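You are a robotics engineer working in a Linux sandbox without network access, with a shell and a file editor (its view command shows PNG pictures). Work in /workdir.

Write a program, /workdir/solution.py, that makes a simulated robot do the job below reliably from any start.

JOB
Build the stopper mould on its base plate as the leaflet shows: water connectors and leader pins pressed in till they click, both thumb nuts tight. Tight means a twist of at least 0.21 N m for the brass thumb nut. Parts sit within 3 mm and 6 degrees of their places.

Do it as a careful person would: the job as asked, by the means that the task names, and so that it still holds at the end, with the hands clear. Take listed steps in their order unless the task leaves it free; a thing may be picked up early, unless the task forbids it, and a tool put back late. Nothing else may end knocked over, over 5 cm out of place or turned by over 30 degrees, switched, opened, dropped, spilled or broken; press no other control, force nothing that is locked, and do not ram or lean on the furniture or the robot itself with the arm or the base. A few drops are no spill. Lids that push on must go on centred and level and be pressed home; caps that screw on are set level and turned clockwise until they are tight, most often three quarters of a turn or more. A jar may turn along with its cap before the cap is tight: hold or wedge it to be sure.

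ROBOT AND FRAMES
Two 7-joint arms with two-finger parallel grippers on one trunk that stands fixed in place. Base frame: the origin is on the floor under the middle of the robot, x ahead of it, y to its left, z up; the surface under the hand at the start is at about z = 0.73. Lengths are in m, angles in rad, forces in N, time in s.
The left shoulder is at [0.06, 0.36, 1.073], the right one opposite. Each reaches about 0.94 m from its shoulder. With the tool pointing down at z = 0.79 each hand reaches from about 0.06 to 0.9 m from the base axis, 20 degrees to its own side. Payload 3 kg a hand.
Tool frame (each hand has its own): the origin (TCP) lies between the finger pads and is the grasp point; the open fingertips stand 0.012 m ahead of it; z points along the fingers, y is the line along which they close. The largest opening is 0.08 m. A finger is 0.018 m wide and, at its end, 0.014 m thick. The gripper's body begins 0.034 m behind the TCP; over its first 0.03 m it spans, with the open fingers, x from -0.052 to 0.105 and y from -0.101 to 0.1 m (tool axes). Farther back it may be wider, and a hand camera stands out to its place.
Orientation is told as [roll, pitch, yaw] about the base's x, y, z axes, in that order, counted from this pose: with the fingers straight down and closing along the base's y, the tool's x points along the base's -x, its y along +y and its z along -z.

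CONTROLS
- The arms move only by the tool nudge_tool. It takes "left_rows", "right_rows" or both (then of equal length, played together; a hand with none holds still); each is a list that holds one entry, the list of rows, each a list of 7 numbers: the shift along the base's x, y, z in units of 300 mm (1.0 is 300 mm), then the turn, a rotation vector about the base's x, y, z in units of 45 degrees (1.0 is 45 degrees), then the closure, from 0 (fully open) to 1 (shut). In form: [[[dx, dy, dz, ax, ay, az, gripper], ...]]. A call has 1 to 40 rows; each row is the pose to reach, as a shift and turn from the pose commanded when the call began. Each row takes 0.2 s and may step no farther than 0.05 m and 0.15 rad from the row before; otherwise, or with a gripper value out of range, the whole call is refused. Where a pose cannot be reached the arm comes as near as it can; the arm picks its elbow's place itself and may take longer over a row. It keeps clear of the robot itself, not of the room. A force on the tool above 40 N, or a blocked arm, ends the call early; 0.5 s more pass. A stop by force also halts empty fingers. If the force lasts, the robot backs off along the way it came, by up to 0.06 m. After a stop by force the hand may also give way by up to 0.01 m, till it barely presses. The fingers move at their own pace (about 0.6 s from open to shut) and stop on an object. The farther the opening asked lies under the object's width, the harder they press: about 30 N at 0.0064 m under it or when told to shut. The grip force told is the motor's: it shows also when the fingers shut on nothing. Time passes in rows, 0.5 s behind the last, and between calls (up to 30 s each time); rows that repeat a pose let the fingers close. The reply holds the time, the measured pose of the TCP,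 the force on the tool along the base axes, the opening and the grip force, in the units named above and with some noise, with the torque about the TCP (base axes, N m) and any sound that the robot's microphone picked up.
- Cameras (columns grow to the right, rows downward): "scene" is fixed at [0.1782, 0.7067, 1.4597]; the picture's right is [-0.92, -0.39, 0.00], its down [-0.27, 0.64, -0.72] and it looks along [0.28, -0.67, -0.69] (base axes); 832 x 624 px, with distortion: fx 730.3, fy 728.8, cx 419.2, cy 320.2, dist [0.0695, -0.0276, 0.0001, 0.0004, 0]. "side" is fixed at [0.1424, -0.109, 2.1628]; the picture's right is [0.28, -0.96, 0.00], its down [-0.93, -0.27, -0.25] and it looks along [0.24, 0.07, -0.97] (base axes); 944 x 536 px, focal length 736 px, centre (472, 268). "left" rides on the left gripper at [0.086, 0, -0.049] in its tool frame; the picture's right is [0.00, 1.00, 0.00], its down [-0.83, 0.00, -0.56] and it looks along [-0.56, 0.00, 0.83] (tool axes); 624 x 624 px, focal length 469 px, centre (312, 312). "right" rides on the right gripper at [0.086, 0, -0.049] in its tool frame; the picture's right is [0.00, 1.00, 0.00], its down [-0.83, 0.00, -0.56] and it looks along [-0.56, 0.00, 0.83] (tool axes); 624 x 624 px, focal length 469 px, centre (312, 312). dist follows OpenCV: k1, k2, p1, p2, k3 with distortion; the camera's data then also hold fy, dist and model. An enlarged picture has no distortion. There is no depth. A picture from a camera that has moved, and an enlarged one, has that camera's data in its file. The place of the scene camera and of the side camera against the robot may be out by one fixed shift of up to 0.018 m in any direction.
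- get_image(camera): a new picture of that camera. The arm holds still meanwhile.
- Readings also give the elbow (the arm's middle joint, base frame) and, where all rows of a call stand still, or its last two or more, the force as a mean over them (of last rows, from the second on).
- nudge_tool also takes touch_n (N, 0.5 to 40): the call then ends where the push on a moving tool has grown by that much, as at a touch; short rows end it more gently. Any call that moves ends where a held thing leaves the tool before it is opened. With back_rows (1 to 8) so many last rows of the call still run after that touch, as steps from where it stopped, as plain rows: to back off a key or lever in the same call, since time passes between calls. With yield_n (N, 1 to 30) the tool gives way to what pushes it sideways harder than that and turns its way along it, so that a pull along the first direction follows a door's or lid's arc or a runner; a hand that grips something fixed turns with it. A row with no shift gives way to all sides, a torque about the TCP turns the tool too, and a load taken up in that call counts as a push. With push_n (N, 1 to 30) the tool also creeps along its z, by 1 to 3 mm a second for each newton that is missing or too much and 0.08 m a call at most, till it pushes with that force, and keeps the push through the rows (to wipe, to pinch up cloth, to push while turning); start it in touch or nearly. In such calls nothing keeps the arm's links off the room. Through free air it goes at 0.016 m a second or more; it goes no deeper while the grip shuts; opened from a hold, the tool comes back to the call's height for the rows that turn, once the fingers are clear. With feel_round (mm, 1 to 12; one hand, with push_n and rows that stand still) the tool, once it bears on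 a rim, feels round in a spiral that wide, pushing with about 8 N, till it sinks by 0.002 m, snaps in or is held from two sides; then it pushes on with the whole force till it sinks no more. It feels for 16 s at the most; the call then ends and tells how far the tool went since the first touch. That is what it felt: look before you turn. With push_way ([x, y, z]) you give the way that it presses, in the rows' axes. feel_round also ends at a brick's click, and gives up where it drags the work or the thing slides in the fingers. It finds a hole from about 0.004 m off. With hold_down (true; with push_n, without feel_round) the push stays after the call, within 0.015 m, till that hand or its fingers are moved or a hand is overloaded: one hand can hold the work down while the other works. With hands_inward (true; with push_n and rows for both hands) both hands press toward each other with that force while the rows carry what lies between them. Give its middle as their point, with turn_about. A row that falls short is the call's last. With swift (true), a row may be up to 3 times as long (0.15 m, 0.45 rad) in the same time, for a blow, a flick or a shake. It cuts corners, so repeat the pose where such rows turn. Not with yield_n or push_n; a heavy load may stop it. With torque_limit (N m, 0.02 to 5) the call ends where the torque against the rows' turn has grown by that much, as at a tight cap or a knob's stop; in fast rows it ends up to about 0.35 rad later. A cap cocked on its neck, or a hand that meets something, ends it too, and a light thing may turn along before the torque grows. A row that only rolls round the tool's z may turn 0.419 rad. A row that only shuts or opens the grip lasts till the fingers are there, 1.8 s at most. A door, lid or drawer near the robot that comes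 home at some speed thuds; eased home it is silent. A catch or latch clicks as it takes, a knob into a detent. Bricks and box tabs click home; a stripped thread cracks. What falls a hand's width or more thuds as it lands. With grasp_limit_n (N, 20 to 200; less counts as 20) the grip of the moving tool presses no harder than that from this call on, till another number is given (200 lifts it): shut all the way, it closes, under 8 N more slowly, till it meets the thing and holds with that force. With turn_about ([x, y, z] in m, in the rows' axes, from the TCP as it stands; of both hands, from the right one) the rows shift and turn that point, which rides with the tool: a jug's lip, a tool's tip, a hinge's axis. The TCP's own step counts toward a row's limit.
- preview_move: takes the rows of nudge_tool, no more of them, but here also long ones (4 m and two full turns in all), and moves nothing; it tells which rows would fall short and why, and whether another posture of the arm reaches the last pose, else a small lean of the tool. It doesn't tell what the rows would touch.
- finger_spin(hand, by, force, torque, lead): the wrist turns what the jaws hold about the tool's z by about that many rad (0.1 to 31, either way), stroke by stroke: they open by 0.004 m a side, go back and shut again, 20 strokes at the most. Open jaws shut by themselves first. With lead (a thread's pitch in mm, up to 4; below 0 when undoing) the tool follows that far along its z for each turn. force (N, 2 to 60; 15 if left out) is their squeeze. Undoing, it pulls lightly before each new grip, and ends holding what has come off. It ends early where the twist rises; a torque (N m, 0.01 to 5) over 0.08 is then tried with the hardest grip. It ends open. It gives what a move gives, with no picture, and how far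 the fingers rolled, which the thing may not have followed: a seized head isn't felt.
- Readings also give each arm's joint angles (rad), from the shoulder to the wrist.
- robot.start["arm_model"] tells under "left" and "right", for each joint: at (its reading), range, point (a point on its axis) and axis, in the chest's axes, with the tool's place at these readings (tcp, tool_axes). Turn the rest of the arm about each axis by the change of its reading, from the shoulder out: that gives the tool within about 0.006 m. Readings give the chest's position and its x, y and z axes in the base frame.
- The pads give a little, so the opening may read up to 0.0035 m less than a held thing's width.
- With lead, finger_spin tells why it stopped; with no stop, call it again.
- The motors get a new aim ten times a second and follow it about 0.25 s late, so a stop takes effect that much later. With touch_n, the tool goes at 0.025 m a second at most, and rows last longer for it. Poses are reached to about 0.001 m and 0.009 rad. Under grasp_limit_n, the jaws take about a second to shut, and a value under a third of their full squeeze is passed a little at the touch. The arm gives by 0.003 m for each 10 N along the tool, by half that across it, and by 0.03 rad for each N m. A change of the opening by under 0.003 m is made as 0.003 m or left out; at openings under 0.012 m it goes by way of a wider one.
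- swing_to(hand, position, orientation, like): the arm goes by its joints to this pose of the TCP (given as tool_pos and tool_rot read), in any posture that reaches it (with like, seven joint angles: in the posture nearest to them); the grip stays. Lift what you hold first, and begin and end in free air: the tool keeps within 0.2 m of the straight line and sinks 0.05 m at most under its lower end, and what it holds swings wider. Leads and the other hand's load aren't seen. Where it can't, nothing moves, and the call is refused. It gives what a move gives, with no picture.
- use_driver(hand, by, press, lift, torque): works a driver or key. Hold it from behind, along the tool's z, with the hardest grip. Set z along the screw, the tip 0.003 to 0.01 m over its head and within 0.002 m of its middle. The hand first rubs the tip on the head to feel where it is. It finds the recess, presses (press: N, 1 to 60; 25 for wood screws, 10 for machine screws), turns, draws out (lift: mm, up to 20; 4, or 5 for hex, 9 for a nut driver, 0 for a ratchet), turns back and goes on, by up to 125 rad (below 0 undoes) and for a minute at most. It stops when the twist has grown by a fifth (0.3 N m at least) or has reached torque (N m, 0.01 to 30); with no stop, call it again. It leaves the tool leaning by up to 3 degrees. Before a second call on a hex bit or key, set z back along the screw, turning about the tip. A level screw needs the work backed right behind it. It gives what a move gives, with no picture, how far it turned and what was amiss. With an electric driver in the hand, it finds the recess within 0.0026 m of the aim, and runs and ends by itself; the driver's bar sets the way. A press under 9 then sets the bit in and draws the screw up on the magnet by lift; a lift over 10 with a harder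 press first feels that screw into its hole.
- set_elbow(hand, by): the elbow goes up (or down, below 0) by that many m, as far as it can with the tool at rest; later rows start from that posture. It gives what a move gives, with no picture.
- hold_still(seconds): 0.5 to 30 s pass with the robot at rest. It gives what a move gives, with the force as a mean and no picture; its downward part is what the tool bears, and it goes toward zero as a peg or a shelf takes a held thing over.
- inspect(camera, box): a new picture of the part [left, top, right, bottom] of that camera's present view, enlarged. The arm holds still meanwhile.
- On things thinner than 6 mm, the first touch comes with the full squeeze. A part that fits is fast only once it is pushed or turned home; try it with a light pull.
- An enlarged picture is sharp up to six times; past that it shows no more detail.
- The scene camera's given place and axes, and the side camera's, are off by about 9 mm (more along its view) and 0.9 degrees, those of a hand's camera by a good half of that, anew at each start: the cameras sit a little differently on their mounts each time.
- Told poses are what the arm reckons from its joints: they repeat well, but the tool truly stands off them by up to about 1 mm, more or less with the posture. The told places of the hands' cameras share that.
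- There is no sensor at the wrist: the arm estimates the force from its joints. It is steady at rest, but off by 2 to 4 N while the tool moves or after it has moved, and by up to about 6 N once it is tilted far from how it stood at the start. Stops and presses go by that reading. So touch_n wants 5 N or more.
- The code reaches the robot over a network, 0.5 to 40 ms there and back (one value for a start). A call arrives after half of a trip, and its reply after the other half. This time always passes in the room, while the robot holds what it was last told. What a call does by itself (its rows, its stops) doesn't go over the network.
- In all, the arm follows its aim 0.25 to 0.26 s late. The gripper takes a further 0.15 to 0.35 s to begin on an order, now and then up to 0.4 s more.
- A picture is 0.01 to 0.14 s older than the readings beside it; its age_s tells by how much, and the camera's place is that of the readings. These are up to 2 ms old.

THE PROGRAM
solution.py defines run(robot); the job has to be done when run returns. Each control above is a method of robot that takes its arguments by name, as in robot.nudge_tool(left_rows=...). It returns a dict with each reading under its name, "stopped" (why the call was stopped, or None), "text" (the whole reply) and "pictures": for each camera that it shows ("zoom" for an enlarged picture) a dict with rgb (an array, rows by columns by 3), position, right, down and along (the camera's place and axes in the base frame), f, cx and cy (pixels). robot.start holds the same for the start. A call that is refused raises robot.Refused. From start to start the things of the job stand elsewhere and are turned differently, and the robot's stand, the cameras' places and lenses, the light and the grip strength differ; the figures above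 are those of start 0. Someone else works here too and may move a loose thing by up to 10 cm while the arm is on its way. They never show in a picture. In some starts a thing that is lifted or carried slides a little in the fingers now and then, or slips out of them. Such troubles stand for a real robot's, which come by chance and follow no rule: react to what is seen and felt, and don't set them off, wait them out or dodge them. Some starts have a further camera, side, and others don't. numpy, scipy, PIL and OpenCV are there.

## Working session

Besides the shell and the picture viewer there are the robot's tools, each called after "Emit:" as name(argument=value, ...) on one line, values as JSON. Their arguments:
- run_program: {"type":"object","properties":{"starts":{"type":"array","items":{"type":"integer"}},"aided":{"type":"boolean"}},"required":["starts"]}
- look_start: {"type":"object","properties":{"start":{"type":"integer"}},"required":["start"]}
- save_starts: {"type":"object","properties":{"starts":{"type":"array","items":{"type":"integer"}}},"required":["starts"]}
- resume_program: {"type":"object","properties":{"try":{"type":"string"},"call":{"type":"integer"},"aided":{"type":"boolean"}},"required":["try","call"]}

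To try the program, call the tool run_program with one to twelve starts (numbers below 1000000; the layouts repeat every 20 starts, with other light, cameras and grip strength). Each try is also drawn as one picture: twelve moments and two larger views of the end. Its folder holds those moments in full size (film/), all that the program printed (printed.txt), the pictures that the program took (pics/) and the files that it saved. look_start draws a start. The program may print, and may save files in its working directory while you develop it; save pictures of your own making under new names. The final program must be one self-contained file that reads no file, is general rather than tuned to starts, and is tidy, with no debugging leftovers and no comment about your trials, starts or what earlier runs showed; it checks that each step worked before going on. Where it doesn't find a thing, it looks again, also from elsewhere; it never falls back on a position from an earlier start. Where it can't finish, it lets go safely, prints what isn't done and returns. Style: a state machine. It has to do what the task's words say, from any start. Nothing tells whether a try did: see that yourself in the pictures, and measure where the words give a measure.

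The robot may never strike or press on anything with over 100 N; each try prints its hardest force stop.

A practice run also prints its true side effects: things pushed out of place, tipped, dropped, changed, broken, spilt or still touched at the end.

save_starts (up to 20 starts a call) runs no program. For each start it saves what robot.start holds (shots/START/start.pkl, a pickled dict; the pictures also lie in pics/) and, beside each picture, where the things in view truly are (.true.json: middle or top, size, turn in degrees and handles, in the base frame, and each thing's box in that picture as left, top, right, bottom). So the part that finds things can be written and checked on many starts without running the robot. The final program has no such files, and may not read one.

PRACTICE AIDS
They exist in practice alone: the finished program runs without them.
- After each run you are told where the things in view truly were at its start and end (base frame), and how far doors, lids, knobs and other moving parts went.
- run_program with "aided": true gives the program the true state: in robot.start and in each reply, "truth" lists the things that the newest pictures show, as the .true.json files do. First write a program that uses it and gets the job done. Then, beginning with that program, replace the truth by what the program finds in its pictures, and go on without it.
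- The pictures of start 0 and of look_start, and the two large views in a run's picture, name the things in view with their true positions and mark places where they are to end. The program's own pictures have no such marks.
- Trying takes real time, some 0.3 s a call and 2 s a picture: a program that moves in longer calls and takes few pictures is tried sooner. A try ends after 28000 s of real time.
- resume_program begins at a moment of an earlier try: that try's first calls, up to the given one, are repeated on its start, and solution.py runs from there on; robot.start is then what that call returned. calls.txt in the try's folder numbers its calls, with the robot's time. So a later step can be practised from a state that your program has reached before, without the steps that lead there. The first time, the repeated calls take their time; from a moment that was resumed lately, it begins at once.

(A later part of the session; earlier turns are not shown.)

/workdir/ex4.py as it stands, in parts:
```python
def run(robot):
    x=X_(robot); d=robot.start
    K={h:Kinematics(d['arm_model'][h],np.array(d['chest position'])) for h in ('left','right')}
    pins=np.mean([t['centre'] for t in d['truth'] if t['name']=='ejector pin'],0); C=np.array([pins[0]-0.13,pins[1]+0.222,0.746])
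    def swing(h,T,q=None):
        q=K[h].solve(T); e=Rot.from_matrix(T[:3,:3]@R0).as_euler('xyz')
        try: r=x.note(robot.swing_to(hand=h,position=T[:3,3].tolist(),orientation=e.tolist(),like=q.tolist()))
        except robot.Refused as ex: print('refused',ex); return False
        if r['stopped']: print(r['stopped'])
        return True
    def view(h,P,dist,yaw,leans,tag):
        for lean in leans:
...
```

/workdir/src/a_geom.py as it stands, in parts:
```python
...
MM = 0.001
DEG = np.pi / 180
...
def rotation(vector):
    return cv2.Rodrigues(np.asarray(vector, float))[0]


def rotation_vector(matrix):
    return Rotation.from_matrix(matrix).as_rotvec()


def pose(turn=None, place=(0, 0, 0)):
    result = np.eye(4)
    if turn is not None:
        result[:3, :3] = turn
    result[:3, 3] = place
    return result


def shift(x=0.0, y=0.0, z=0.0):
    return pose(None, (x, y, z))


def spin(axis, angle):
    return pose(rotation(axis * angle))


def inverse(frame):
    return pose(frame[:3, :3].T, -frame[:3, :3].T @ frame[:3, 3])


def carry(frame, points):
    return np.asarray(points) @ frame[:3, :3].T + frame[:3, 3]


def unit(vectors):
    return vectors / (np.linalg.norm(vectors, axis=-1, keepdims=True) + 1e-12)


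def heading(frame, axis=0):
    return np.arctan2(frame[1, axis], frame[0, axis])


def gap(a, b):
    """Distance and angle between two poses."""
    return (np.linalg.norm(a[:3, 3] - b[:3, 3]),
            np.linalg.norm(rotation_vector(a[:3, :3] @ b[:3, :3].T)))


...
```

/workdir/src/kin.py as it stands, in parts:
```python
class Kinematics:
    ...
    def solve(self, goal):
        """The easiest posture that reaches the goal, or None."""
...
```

View /workdir/v/m1.png

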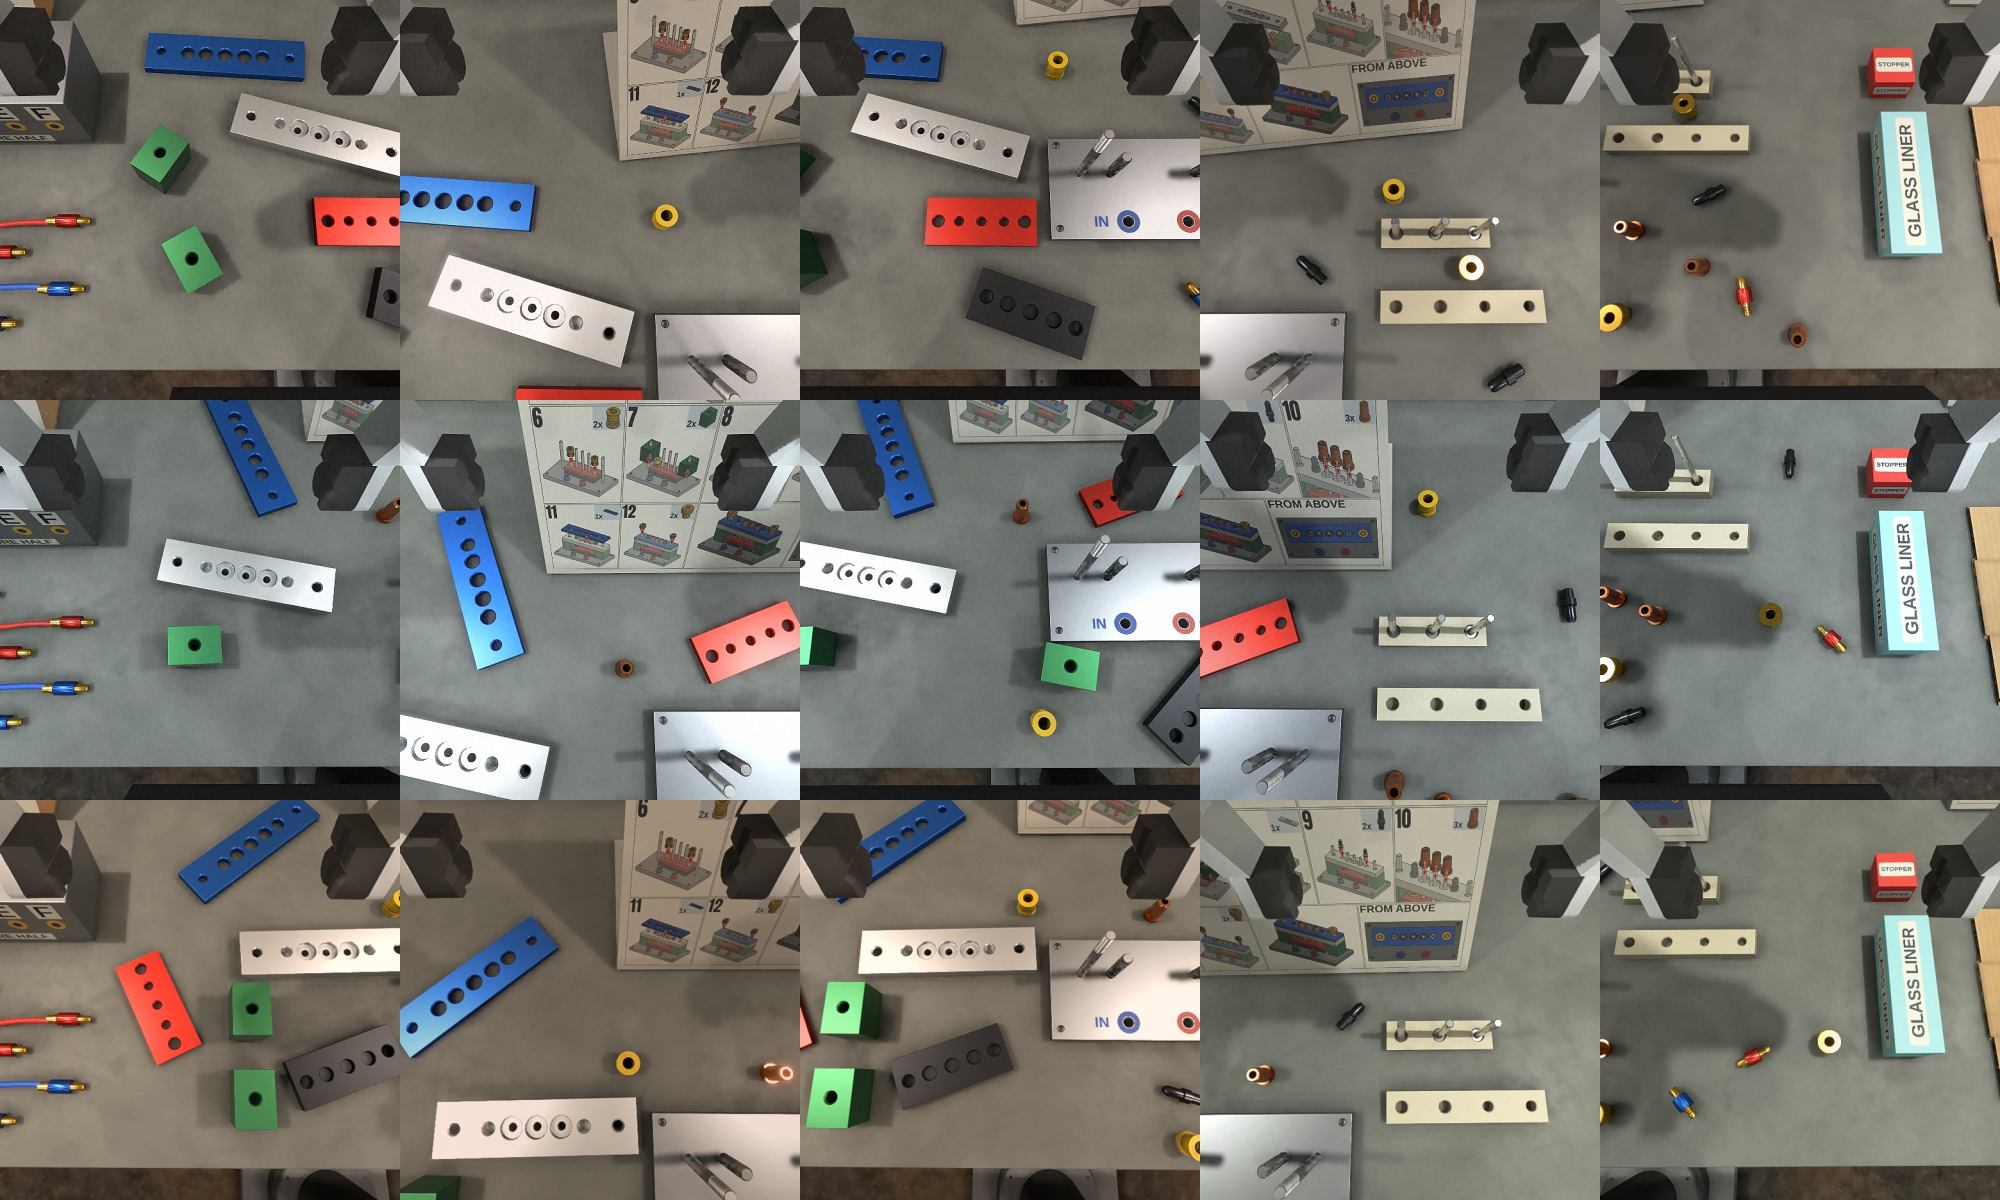

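```bash
cd /workdir; cat > src/b_shapes.py <<'E'

# ---------------------------------------------------------------- shapes

def circle(centre, radius, spacing):
    """Points and tangents of a level circle."""
    count = max(12, int(2 * np.pi * radius / spacing))
    angles = np.arange(count) * 2 * np.pi / count
    outward = np.c_[np.cos(angles), np.sin(angles), np.zeros(count)]
    return np.hstack([centre + radius * outward, np.cross(Z, outward)])


def line(a, b, spacing):
    """Points and tangents of a straight edge."""
    a, b = np.asarray(a, float), np.asarray(b, float)
    count = max(1, int(np.linalg.norm(b - a) / spacing))
    along = (np.arange(count)[:, None] + 0.5) / count
    return np.hstack([a + (b - a) * along, np.tile(unit(b - a), (count, 1))])


class Turned:
    """A body of revolution about z. The profile lists (height, radius) in mm."""

    SPACING = 1.2 * MM

    def __init__(self, profile, bore=0.0, reversible=False):
        self.profile = np.array(profile, float) * MM
        self.bore, self.reversible = bore * MM, reversible
        self.height, radius = self.profile.max(axis=0)
        self.half = np.array([radius, radius, self.height / 2])
        self.walls = np.array([[*a, *b] for a, b in itertools.pairwise(self.profile) if b[0] > a[0]])
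        steps = [point for i, point in enumerate(self.profile) if i in (0, len(profile) - 1)
                 or point[0] in (self.profile[i - 1, 0], self.profile[i + 1, 0])]
        self.rims = np.vstack([circle(Z * h, r, self.SPACING) for h, r in steps])
        self.mouths = [circle(Z * h, self.bore, self.SPACING) for h in (0, self.height)]

    def radius_at(self, height):
        return np.interp(height, *self.profile.T, left=0, right=0)

    def edges(self, eye):
        """The edges that show from a point, as rows of point and tangent."""
        distance = np.hypot(*eye[:2]) + 1e-9
        toward = np.array([*eye[:2] / distance, 0])
        across = np.cross(Z, toward)
        found = [self.rims]
        for h0, r0, h1, r1 in self.walls:
            cosine = (r0 + (r1 - r0) / (h1 - h0) * (eye[2] - h0)) / distance
            for side in (1, -1) if abs(cosine) < 0.9 else ():
                outward = cosine * toward + side * np.sqrt(1 - cosine ** 2) * across
                found.append(line(Z * h0 + r0 * outward, Z * h1 + r1 * outward, self.SPACING))
        if self.bore and not 0 < eye[2] < self.height:
            found.append(self.mouths[int(eye[2] > 0)])
        found = np.vstack(found)
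        mouth = np.hypot(found[:, 0], found[:, 1]) < self.bore + 1e-6
        return found[mouth | ~self.hides(found[:, :3], eye)]

    def hides(self, points, eye):
        """Which points lie behind the body, seen from the eye."""
        ray = (eye - points)[:, None]
        start = points[:, None]
        h0, r0, h1, r1 = self.walls.T
        ends = (np.stack([h0 + 0.2 * MM, h1 - 0.2 * MM])[:, None] - start[..., 2]) / (ray[..., 2] + 1e-12)
        first, last = np.maximum(ends.min(0), 0), np.minimum(ends.max(0), 1)
        nearest = -np.sum(start[..., :2] * ray[..., :2], -1) / (np.sum(ray[..., :2] ** 2, -1) + 1e-12)
        at = start + ray * np.clip(nearest, first, last)[..., None]
        radius = r0 + (r1 - r0) * (at[..., 2] - h0) / (h1 - h0)
        return np.any((first < last) & (np.hypot(at[..., 0], at[..., 1]) < radius - 0.25 * MM), axis=1)

    def skin(self, eye, low, high):
        """Points of the surface between two heights that face the eye."""
        heights, angles = np.meshgrid(np.linspace(low, high, 7)[1:-1], np.arange(12) * np.pi / 6)
        outward = np.c_[np.cos(angles.ravel()), np.sin(angles.ravel()), np.zeros(angles.size)]
        points = outward * self.radius_at(heights.ravel())[:, None] + Z * heights.ravel()[:, None]
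        found = [points[np.sum(unit(eye - points) * outward, axis=1) > 0.3]]
        for end, facing in ((0, eye[2] < 0), (-1, eye[2] > self.height)):
            h, r = self.profile[end]
            if facing and low <= h <= high:
                found.append(circle(Z * h, (r + self.bore) / 2, 2 * MM)[:, :3])
        found = np.vstack(found)
        return found[~self.hides(found, eye)]

    def attitudes(self):
        """The ways in which it can rest on a level surface."""
        result = {"upright": pose()}
        if not self.reversible:
            result["inverted"] = shift(z=self.height) @ spin(X, np.pi)
        h, r = self.profile.T
        ahead, behind = h > self.height / 2, h < self.height / 2
        slopes = [(r[i] - r[behind]) / (h[i] - h[behind]) for i in np.flatnonzero(ahead)]
        slope = max(s.min() for s in slopes)
        lying = spin(Y, np.pi / 2 - np.arctan(slope)) @ shift(z=-self.height / 2)
        result["lying"] = shift(z=-carry(lying, np.c_[r, 0 * r, h])[:, 2].min()) @ lying
        return result


class Block:
    """A box standing on z = 0 with holes along x, given as (x, radius of the rim) in mm."""

    SPACING = 2.5 * MM

    def __init__(self, size, holes=(), blind=(), floors=()):
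        self.half = np.array(size) * MM / 2
        self.height, self.reversible = 2 * self.half[2], not blind and not floors
        self.holes = [(s * x * MM, r * MM) for x, r in (*holes, *blind) for s in ((1, -1) if x else (1,))]
        through = [(s * x * MM, r * MM) for x, r in (*holes, *floors) for s in ((1, -1) if x else (1,))]
        self.mouths = [np.vstack([np.zeros((0, 6))] + [circle([x, 0, z], r, 2 * MM) for x, r in found])
                       for z, found in ((0, through), (self.height, self.holes))]
        self.sides = []
        for along, a, b in ((0, 1, 2), (1, 0, 2), (2, 0, 1)):
            for sa, sb in itertools.product((1, -1), repeat=2):
                na, nb = np.eye(3)[a] * sa, np.eye(3)[b] * sb
                middle = (na + nb + Z) * self.half
                reach = np.eye(3)[along] * self.half
                self.sides.append((middle, na, nb, line(middle - reach, middle + reach, self.SPACING)))

    def edges(self, eye):
        found = [edge for middle, na, nb, edge in self.sides
                 if max(unit(eye - middle) @ na, unit(eye - middle) @ nb) > 0.08]
        if not 0 < eye[2] < self.height:
            found.append(self.mouths[int(eye[2] > 0)])
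        return np.vstack([np.zeros((0, 6))] + found)

    def hides(self, points, eye):
        half = self.half - 0.3 * MM
        ends = (np.stack([-half, half])[:, None] + Z * self.half - points) / (eye - points + 1e-12)
        return np.maximum(ends.min(0).max(1), 0) < np.minimum(ends.max(0).min(1), 1)

    def skin(self, eye, low, high):
        grid = np.array(list(itertools.product(np.linspace(-0.85, 0.85, 8), (-0.7, 0.7))))
        found = []
        for axis, sign in itertools.product(range(3), (1, -1)):
            points = (np.insert(grid, axis, sign, axis=1) + Z) * self.half
            if unit(eye - points.mean(axis=0))[axis] * sign > 0.4:
                found.append(points)
        return np.vstack([np.zeros((0, 3))] + found)

    def attitudes(self):
        result = {"upright": pose()}
        if not self.reversible:
            result["inverted"] = shift(z=self.height) @ spin(X, np.pi)
        if self.half[2] > 0.4 * self.half.max():
            result["lying"] = shift(z=self.half[0]) @ spin(Y, np.pi / 2) @ shift(z=-self.half[2])
            result["sideways"] = shift(z=self.half[1]) @ spin(X, np.pi / 2) @ shift(z=-self.half[2])
        return result


class BasePlate:
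    """The base plate with its posts. The origin is on its face, midway between the posts;
    x runs along them toward the IN port, y toward the ports."""

    PORTS = np.array([[34, 58, 0], [-34, 58, 0]]) * MM
    SLAB = (Block((244, 122, 16)), shift(0, 17 * MM, -16 * MM))
    POSTS = [(shape, shift(x=side * x * MM)) for side in (1, -1) for x, shape in (
        (86, Turned([(0, 5), (101, 5), (102, 4)])), (50, Turned([(0, 6), (48.5, 6), (50, 4.5)])))]

    def edges(self, eye):
        found = [circle(port, 13 * MM, 1.5 * MM) for port in self.PORTS]
        for shape, frame in (self.SLAB, *self.POSTS):
            edges = shape.edges(eye - frame[:3, 3]) + [*frame[:3, 3], 0, 0, 0]
            found.append(edges[edges[:, 2] > -1e-6] if isinstance(shape, Block) else edges[::2])
        return np.vstack(found)


@dataclass(frozen=True, eq=False)
class Kind:
    """A kind of thing. Its paint lists (colour, lowest height, highest height in mm)."""

    name: str
    shape: object
    paint: tuple
    count: int = 1
    rests: str = "upright"


CONNECTOR = Turned([(0, 4.4), (0.7, 5), (12, 5), (12, 9), (28, 9), (28, 4.5), (32.8, 4.5), (33.8, 3.5),
                    (35, 3.5), (36, 4.5), (40.5, 4.5), (41, 4)])
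BLUE_CONNECTOR, RED_CONNECTOR = (
    Kind(f"{colour} connector", CONNECTOR, ((colour, 12, 28), ("brass", 1, 12), ("brass", 28, 40)), 1, "lying")
    for colour in ("blue", "red"))
EJECTOR_PLATE = Kind("black ejector plate", Block((128, 56, 14), [(50, 7.6)], [(0, 8.3), (26, 8.3)]),
                     (("black", 0, 14),))
EJECTOR_PIN = Kind("ejector pin", Turned([(0, 7), (6, 7), (6, 4), (87, 4), (88, 3)]), (("steel", 12, 88),), 3)
RETAINER_PLATE = Kind("red retainer plate", Block((128, 56, 10), [(0, 5.9), (26, 5.9), (50, 7.6)]),
                      (("red", 0, 10),))
SPRING = Kind("return spring", Turned([(0, 12.5), (2.5, 12.5), (2.5, 11.3), (22, 11.3), (22, 12.5), (24.5, 12.5)],
                                      6.5, True), (("yellow", 0, 24.5),), 2)
RISER = Kind("riser block", Block((40, 56, 50), [(0, 7)]), (("green", 0, 50),), 2)
CORE_PLATE = Kind("silver core plate", Block((212, 56, 18), [(86, 6.8)], [(0, 11.9), (26, 11.9), (50, 7.2)],
                                             [(0, 5.7), (26, 5.7)]), (("steel", 0, 18),))
LEADER_PIN = Kind("leader pin", Turned([(0, 4.8), (1.2, 6), (13, 6), (13, 8), (21.3, 8), (22.7, 6), (37, 6),
                                        (41, 4)]), (("black", 0, 41),), 2, "lying")
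CORE = Kind("copper core", Turned([(0, 11), (6, 11), (6, 8.6), (32.5, 7.7), (34, 6.3)], 4.3), (("copper", 0, 34),), 3)
CLAMP_PLATE = Kind("blue clamp plate", Block((212, 56, 10), [(0, 10.1), (26, 10.1), (50, 9.7), (86, 6.8)]),
                   (("blue", 0, 10),))
NUT = Kind("thumb nut", Turned([(0, 9), (12, 9), (12, 13.8), (27, 13.8), (28, 13)], 5.6), (("brass", 0, 28),), 2)
PIN_RACK = Kind("pin rack", Block((124, 34, 16), blind=[(0, 8.3), (45, 8.3)]), (("cream", 0, 16),))
LONG_RACK = Kind("long rack", Block((178, 34, 16), blind=[(24, 6.6), (72, 6.6)]), (("cream", 0, 16),))


@dataclass(eq=False)
class Thing:
    """One thing on the bench, and how well the pictures bore it out."""

    kind: Kind
    frame: np.ndarray
    score: float = 0.0

    @property
    def middle(self):
        return carry(self.frame, Z * self.kind.shape.half)

E
cat > src/c_vision.py <<'E'

# ---------------------------------------------------------------- vision

LUMA_CHROMA = np.array([[0.3, 0.5, 0.2], [0.7, -0.7, 0.0], [0.4, 0.4, -0.8]], np.float32)
HUES = {"red": (2, 14), "copper": (20, 13), "brass": (43, 13), "yellow": (50, 12),
        "green": (135, 30), "blue": (216, 24)}


def sample(image, pixels, mode=cv2.INTER_LINEAR):
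    pixels = np.atleast_3d(pixels).astype(np.float32)
    return cv2.remap(image, pixels[..., 0], pixels[..., 1], mode)


def structure(image, blur):
    """The structure tensor (xx, xy, yy) of a picture's colour gradient."""
    image = cv2.GaussianBlur(image @ LUMA_CHROMA.T, (0, 0), blur)
    dx, dy = cv2.Scharr(image, -1, 1, 0) / 32, cv2.Scharr(image, -1, 0, 1) / 32
    return np.dstack([(dx * dx).sum(2), (dx * dy).sum(2), (dy * dy).sum(2)])


class View:
    """One picture of a hand's camera. 'screens' are the (shape, pose) that stand in its way."""

    def __init__(self, picture, mount, white, screens=()):
        axes = np.c_[picture["right"], picture["down"], picture["along"]]
        self.told = pose(Rotation.from_matrix(axes).as_matrix(), picture["position"])
        self.camera = self.told @ mount
        self.focal = picture["f"]
        self.centre = np.array([picture["cx"], picture["cy"]]) - 0.5
        self.image = picture["rgb"].astype(np.float32) / white.astype(np.float32)
        self.size = np.array(self.image.shape[1::-1])
        self.level = np.median(self.image)
        self.tensor = structure(self.image, 0.7)
        self.faint = max(2.5, 3 * np.sqrt(np.median(self.tensor[..., 0] + self.tensor[..., 2])))
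        self.screens = list(screens)

    @property
    def eye(self):
        return self.camera[:3, 3]

    def project(self, points):
        local = (points - self.eye) @ self.camera[:3, :3]
        return self.centre + self.focal * local[..., :2] / np.maximum(local[..., 2:], 0.01)

    def on_level(self, pixels, height):
        rays = np.insert((pixels - self.centre) / self.focal, 2, 1, axis=-1) @ self.camera[:3, :3].T
        return self.eye + rays * (height - self.eye[2]) / np.minimum(rays[..., 2:], -0.05)

    def shows(self, points, others=()):
        """Which points lie in the picture with nothing in front of them."""
        pixels = self.project(points)
        shown = np.all((pixels > 5) & (pixels < self.size - 6), axis=1)
        for shape, frame in (*self.screens, *others):
            if shown.any():
                local = inverse(frame)
                shown[shown] = ~shape.hides(carry(local, points[shown]), carry(local, self.eye))
        return shown

    def edges_of(self, shape, frame, others=()):
        """A shape's edge points in this view, with their pixels and normals."""
        edges = shape.edges(carry(inverse(frame), self.eye))
        points = carry(frame, edges[:, :3])
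        shown = self.shows(points, others)
        points, tangents = points[shown], edges[shown, 3:] @ frame[:3, :3].T
        pixels = self.project(points)
        along = unit(self.project(points + 1e-4 * tangents) - pixels)
        return points, pixels, np.c_[along[:, 1], -along[:, 0]]

    def edge_strength(self, pixels, normals, offsets):
        """How clearly (0 to 1) an edge of the right direction shows at offsets along each normal."""
        tensor = sample(self.tensor, pixels[:, None] + normals[:, None] * offsets[:, None], cv2.INTER_CUBIC)
        nx, ny = normals.T[:, :, None]
        across = tensor[..., 0] * nx ** 2 + 2 * tensor[..., 1] * nx * ny + tensor[..., 2] * ny ** 2
        strength = np.sqrt(np.maximum(4 * across - 3 * (tensor[..., 0] + tensor[..., 2]), 0))
        return strength / (strength + self.faint)

    def scale(self, point):
        """Pixels for each metre at a point."""
        return self.focal / max((point - self.eye) @ self.camera[:3, 2], 0.02)


class EdgeSearch:
    """The edges that a view shows near a shape's expected ones."""

    def __init__(self, view, shape, frame, reach, others=()):
        self.view = view
        self.points, self.pixels, self.normals = view.edges_of(shape, frame, others)
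        self.scale = view.scale(frame[:3, 3])
        self.reach = max(reach * self.scale, 2.0)
        offsets = np.arange(-np.ceil(self.reach) - 1, np.ceil(self.reach) + 1.1, 0.5 if self.reach < 12 else 1)
        if not len(self.points):
            self.peaks = self.places = np.zeros((0, 1))
            return
        strength = view.edge_strength(self.pixels, self.normals, offsets)
        before, at, after = strength[:, :-2], strength[:, 1:-1], strength[:, 2:]
        self.peaks = np.where((at >= before) & (at > after) & (at > 0.35), at, 0)
        self.places = offsets[1:-1] + (offsets[1] - offsets[0]) * np.clip(
            0.5 * (before - after) / np.minimum(before - 2 * at + after, -1e-6), -1, 1)

    def match(self, expected, width):
        """For each point the offset of the likeliest edge, and its weight."""
        weights = self.peaks ** 2 * np.exp(-0.5 * ((self.places - expected[:, None]) / width) ** 2)
        best = np.arange(len(weights)), weights.argmax(axis=1)
        return self.places[best], weights[best]

    def slopes(self, origin):
        """How each point's offset changes as the shape shifts and turns about an origin."""
        turn = self.view.camera[:3, :3]
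        depth = (self.points - self.view.eye) @ turn[:, 2]
        forward = -np.sum((self.pixels - self.view.centre) * self.normals, axis=1)
        by_shift = np.c_[self.normals * self.view.focal, forward] / depth[:, None] @ turn.T
        return np.hstack([by_shift, np.cross(self.points - origin, by_shift)])


def freedoms(shifts=(), turns=()):
    """Ways in which a pose may be off, from (direction, how much) pairs."""
    return np.array([[*np.multiply(*s), 0, 0, 0] for s in shifts] + [[0, 0, 0, *np.multiply(*t)] for t in turns]).T


def fit(shape, frame, views, ways, reach, others=(), pivot=None):
    """Moves a shape, in the given ways, till its edges lie on those of the views."""
    pivot = frame[:3, 3] if pivot is None else pivot
    amounts = np.zeros(ways.shape[1])

    def moved():
        twist = ways @ amounts
        return pose(rotation(twist[3:]), pivot + twist[:3]) @ shift(*-pivot) @ frame

    for span in (reach, reach / 2, reach / 4):
        searches = [EdgeSearch(view, shape, moved(), span, others) for view in views]
        searches = [(s, s.slopes(pivot) @ ways) for s in searches if len(s.points) > 5]
        start = amounts.copy()
        for narrowing in (0.7, 0.5, 0.35, 0.25, 0.2):
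            normal, gradient = np.eye(len(amounts)), -amounts
            for search, slopes in searches:
                expected = slopes @ (amounts - start)
                width = max(search.reach * narrowing, 1.0)
                found, weights = search.match(expected, width)
                weighted = slopes.T * weights / (4 * width ** 2)
                normal = normal + weighted @ slopes
                gradient = gradient + weighted @ (found - expected)
            amounts = amounts + np.linalg.solve(normal, gradient)
    return moved()


def support(shape, frame, views, tolerance, others=()):
    """The share of a shape's edges that the views bear out, and how many points say so."""
    weights = [np.zeros(0)]
    for view in views:
        search = EdgeSearch(view, shape, frame, 2 * tolerance, others)
        if len(search.points):
            weights.append(search.match(np.zeros(len(search.points)), max(tolerance * search.scale, 0.8))[1])
    weights = np.concatenate(weights)
    return np.minimum(weights / 0.5, 1).sum() / (len(weights) + 5), len(weights)


def colour_match(colour, rgb, level):
    """How well (0 to 1) white-balanced pixels suit a named colour."""
    hue, saturation, value = np.moveaxis(cv2.cvtColor(np.atleast_3d(rgb), cv2.COLOR_RGB2HSV), -1, 0)
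    chroma = saturation * value / level
    if colour == "black":
        return np.clip((0.95 - value / level) / 0.25, 0, 1) * (chroma < 0.2)
    if colour == "steel":
        return np.clip((value / level - 0.4) / 0.3, 0, 1) * (saturation < 0.2)
    if colour == "cream":
        return (value > level) * (saturation < 0.4) * 1.0
    middle, spread = HUES[colour]
    off = np.abs((hue - middle + 180) % 360 - 180) / spread
    return np.clip(2 - 1.3 * off, 0, 1) * np.clip((saturation - 0.15) / 0.15, 0, 1) * np.clip(chroma / 0.15, 0, 1)


def paint_match(kind, frame, views, others=()):
    """How well the worst of a thing's colours shows where it should."""
    shares = []
    for colour, low, high in kind.paint:
        matches = []
        for view in views:
            points = carry(frame, kind.shape.skin(carry(inverse(frame), view.eye), low * MM, high * MM))
            points = points[view.shows(points, others)]
            if len(points):
                matches.append(colour_match(colour, sample(view.image, view.project(points)[None]), view.level)[0])
        if matches:
            shares.append(np.concatenate(matches).mean())
    return min(shares, default=0.0)


def find_ports(view, height):
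    """The base plate's pose from its blue and red rings, or None."""
    rings = []
    for colour in ("blue", "red"):
        mask = colour_match(colour, cv2.GaussianBlur(view.image, (0, 0), 0.8), view.level) > 0.4
        found = []
        for contour in cv2.findContours(mask.astype(np.uint8), cv2.RETR_EXTERNAL, cv2.CHAIN_APPROX_NONE)[0]:
            points = view.on_level(contour[:, 0].astype(float), height)
            radii = np.linalg.norm(points - points.mean(axis=0), axis=1)
            if 10 * MM < radii.mean() < 16 * MM and radii.std() < 1.5 * MM:
                found.append(points.mean(axis=0))
        rings.append(found)
    blue_port, red_port = BasePlate.PORTS
    for blue, red in itertools.product(*rings):
        if abs(np.linalg.norm(blue - red) - np.linalg.norm(blue_port - red_port)) < 6 * MM:
            turn = rotation(Z * np.arctan2(*(blue - red)[1::-1]))
            return pose(turn, (blue + red) / 2) @ shift(*-(blue_port + red_port) / 2)
    return None


def calibrate(views, base):
    """Finds the base plate's pose and how each camera sits on its mount.

    'views' holds for each hand its pictures of the plate. Returns the pose and the mounts."""
    shape = BasePlate()
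    spread = np.array([0.02, 0.02, 0.01, 0.05] + [0.005, 0.005, 0.005, 0.01, 0.01, 0.01] * len(views))

    def apply(values):
        mounts = {}
        for side, six in zip(views, values[4:].reshape(-1, 6)):
            mounts[side] = pose(rotation(six[3:]), six[:3])
            for view in views[side]:
                view.camera = view.told @ mounts[side]
        return shift(*values[:3]) @ base @ spin(Z, values[3]), mounts

    def misfit(values):
        frame = apply(values)[0]
        return np.concatenate([weights * np.sum((view.project(carry(frame, points)) - pixels) * normals, axis=1)
                               for view, points, pixels, normals, weights in marks] + [values / spread])

    marks = []
    for view in itertools.chain(*views.values()):
        rough = find_ports(view, base[2, 3])
        rough = base if rough is None or gap(rough, base)[0] > 0.04 else rough
        anyhow = freedoms([(axis, 0.01) for axis in (X, Y, Z)], [(axis, 0.03) for axis in (X, Y, Z)])
        frame = fit(shape, fit(shape, rough, [view], anyhow, 8 * MM), [view], anyhow, 3 * MM)
        if support(shape, frame, [view], 0.5 * MM)[0] > 0.45:
            search = EdgeSearch(view, shape, frame, MM)
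            offsets, weights = search.match(np.zeros(len(search.points)), 1.0)
            marks.append((view, carry(inverse(frame), search.points),
                          search.pixels + search.normals * offsets[:, None], search.normals, weights / 8))
    if any(sum(mark[0] in own for mark in marks) < 4 for own in views.values()):
        return None
    return apply(least_squares(misfit, np.zeros(len(spread)), x_scale=spread).x)

E
cat > dev.py <<'E'
import glob,pickle,time,sys
for f in ('a_geom','kin','b_shapes','c_vision','d_find'):
    try: src=open(f'/workdir/src/{f}.py').read()
    except FileNotFoundError: continue
    exec(compile(src,f,'exec'))
np.set_printoptions(precision=2,suppress=True,linewidth=170)
CAMERA=pose(rotation(Y*-34.26*DEG)@rotation(Z*90*DEG),(0.0859,0,-0.0485))
FINGERS=[(Block((30,34,50)),shift(0,s*0.052,-0.033)) for s in (1,-1)]
def white_of(pics):
    w=np.median(np.vstack([p['rgb'][:450:4,::4].reshape(-1,3)/(p['rgb'][:450:4,::4].reshape(-1,3).mean(1,keepdims=True)+1) for p in pics]),0); return w/w.mean()
def load(s):
    D=pickle.load(open(sorted(glob.glob(f'/workdir/runs/00[67]_start{s}/log.pkl')+glob.glob(f'/workdir/runs/008_start{s}/log.pkl'))[0],'rb'))
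    W={h:white_of([c for c in D['views'] if c['hand']==h]) for h in ('left','right')}
    L=[]
    for c in D['views']:
        v=View(c,pose(),W[c['hand']]); v.hand=c['hand']; v.tag=c['tag']; t=v.told@inverse(CAMERA); v.screens=[(a,t@b) for a,b in FINGERS]; L.append(v)
    return L,D['truth']
def draw(v,items,scale=1):
    im=cv2.resize(np.clip(v.image[...,::-1],0,255).astype(np.uint8),None,fx=scale,fy=scale,interpolation=cv2.INTER_CUBIC)
    for shape,frame in items:
        for p in v.edges_of(shape,frame)[1]: cv2.circle(im,tuple(int(x*16) for x in (p+.5)*scale-.5),12,(255,0,255),-1,cv2.LINE_AA,4)
    return im
E
cat > t.py <<'E'
exec(open('dev.py').read())
print(CAMERA)
for s in (0,1,2,5,15,17):
    t=time.time(); L,tr=load(s); b=find_ports(L[0],0.746); t1=time.time()
    base,m=calibrate({h:[v for v in L if v.hand==h and v.tag=='cal'] for h in ('left','right')},b)
    pins=np.mean([t['centre'] for t in tr if t['name']=='ejector pin'],0)
    print(s,(base[:3,3]-[pins[0],pins[1],0])*1e3,heading(base)/DEG,*[np.r_[x[:3,3],rotation_vector(x[:3,:3])]*1e3 for x in m.values()],round(t1-t,1),round(time.time()-t1,1))
    print(np.array([support(BasePlate(),base,[v],0.7*MM)[0] for v in L if v.tag=='cal']))
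for k in (BLUE_CONNECTOR,LEADER_PIN,CORE,NUT,SPRING,EJECTOR_PIN): print(k.name,k.shape.attitudes()['lying'][2]*[1,1,1,1e3])
E
python3 t.py
```

```text
[[ 0.   -0.83 -0.56  0.09]
 [ 1.    0.    0.    0.  ]
 [ 0.   -0.56  0.83 -0.05]
 [ 0.    0.    0.    1.  ]]
0 [-129.95  222.24  745.78] 90.09543626770444 [-7.5   1.08 -2.48  1.29 12.08 -1.36] [ -0.79  -0.87  -4.07  -3.02   6.64 -13.34] 1.0 0.6
[0.91 0.76 0.89 0.92 0.95 0.9  0.88 0.61 0.82 0.85 0.93 0.77]
1 [-130.36  221.63  745.88] 89.95572847848767 [-2.    2.03  6.69  5.63  0.75  2.99] [ 0.91  2.02  1.23 -1.32 -6.03  4.12] 0.9 0.5
[0.91 0.71 0.9  0.92 0.95 0.89 0.91 0.78 0.95 0.86 0.92 0.88]
2 [-130.56  222.62  744.96] 89.82256929711829 [-5.46  0.46 -6.73 -2.47  3.92 -5.45] [-2.86  2.37  5.38  0.71  4.5   1.65] 0.7 0.5
[0.89 0.67 0.87 0.91 0.92 0.85 0.82 0.6  0.75 0.87 0.91 0.77]
5 [-130.51  221.91  744.35] 90.04901970764676 [ 4.62 -3.82  1.3  -9.44  2.69 -2.33] [ 1.77 -1.85 14.63 10.94  2.42 -3.75] 0.7 0.5
[0.84 0.68 0.88 0.85 0.92 0.75 0.89 0.65 0.93 0.9  0.94 0.9 ]
15 [-129.69  222.2   745.17] 89.77326452284467 [-0.32  1.96 -3.76 -2.57 -0.57  4.37] [-3.47 -3.58 -1.76 -6.88 -1.15 -2.75] 0.7 0.5
[0.85 0.66 0.82 0.91 0.93 0.85 0.91 0.7  0.86 0.86 0.91 0.72]
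17 [-129.63  221.75  744.78] 89.80128130520316 [-1.01  1.32  5.12  1.62  0.42 -1.38] [ 3.93  3.21 -7.95 -2.44  1.56  7.57] 0.7 0.5
[0.91 0.68 0.82 0.92 0.88 0.77 0.89 0.7  0.83 0.81 0.92 0.62]
blue connector [-1.  0.  0.  9.]
leader pin [-1.  0.  0.  8.]
copper core [-0.99  0.   -0.12 11.66]
thumb nut [-1.   0.   0.  13.8]
return spring [-1.   0.   0.  12.5]
ejector pin [-1.    0.   -0.04  7.22]
```

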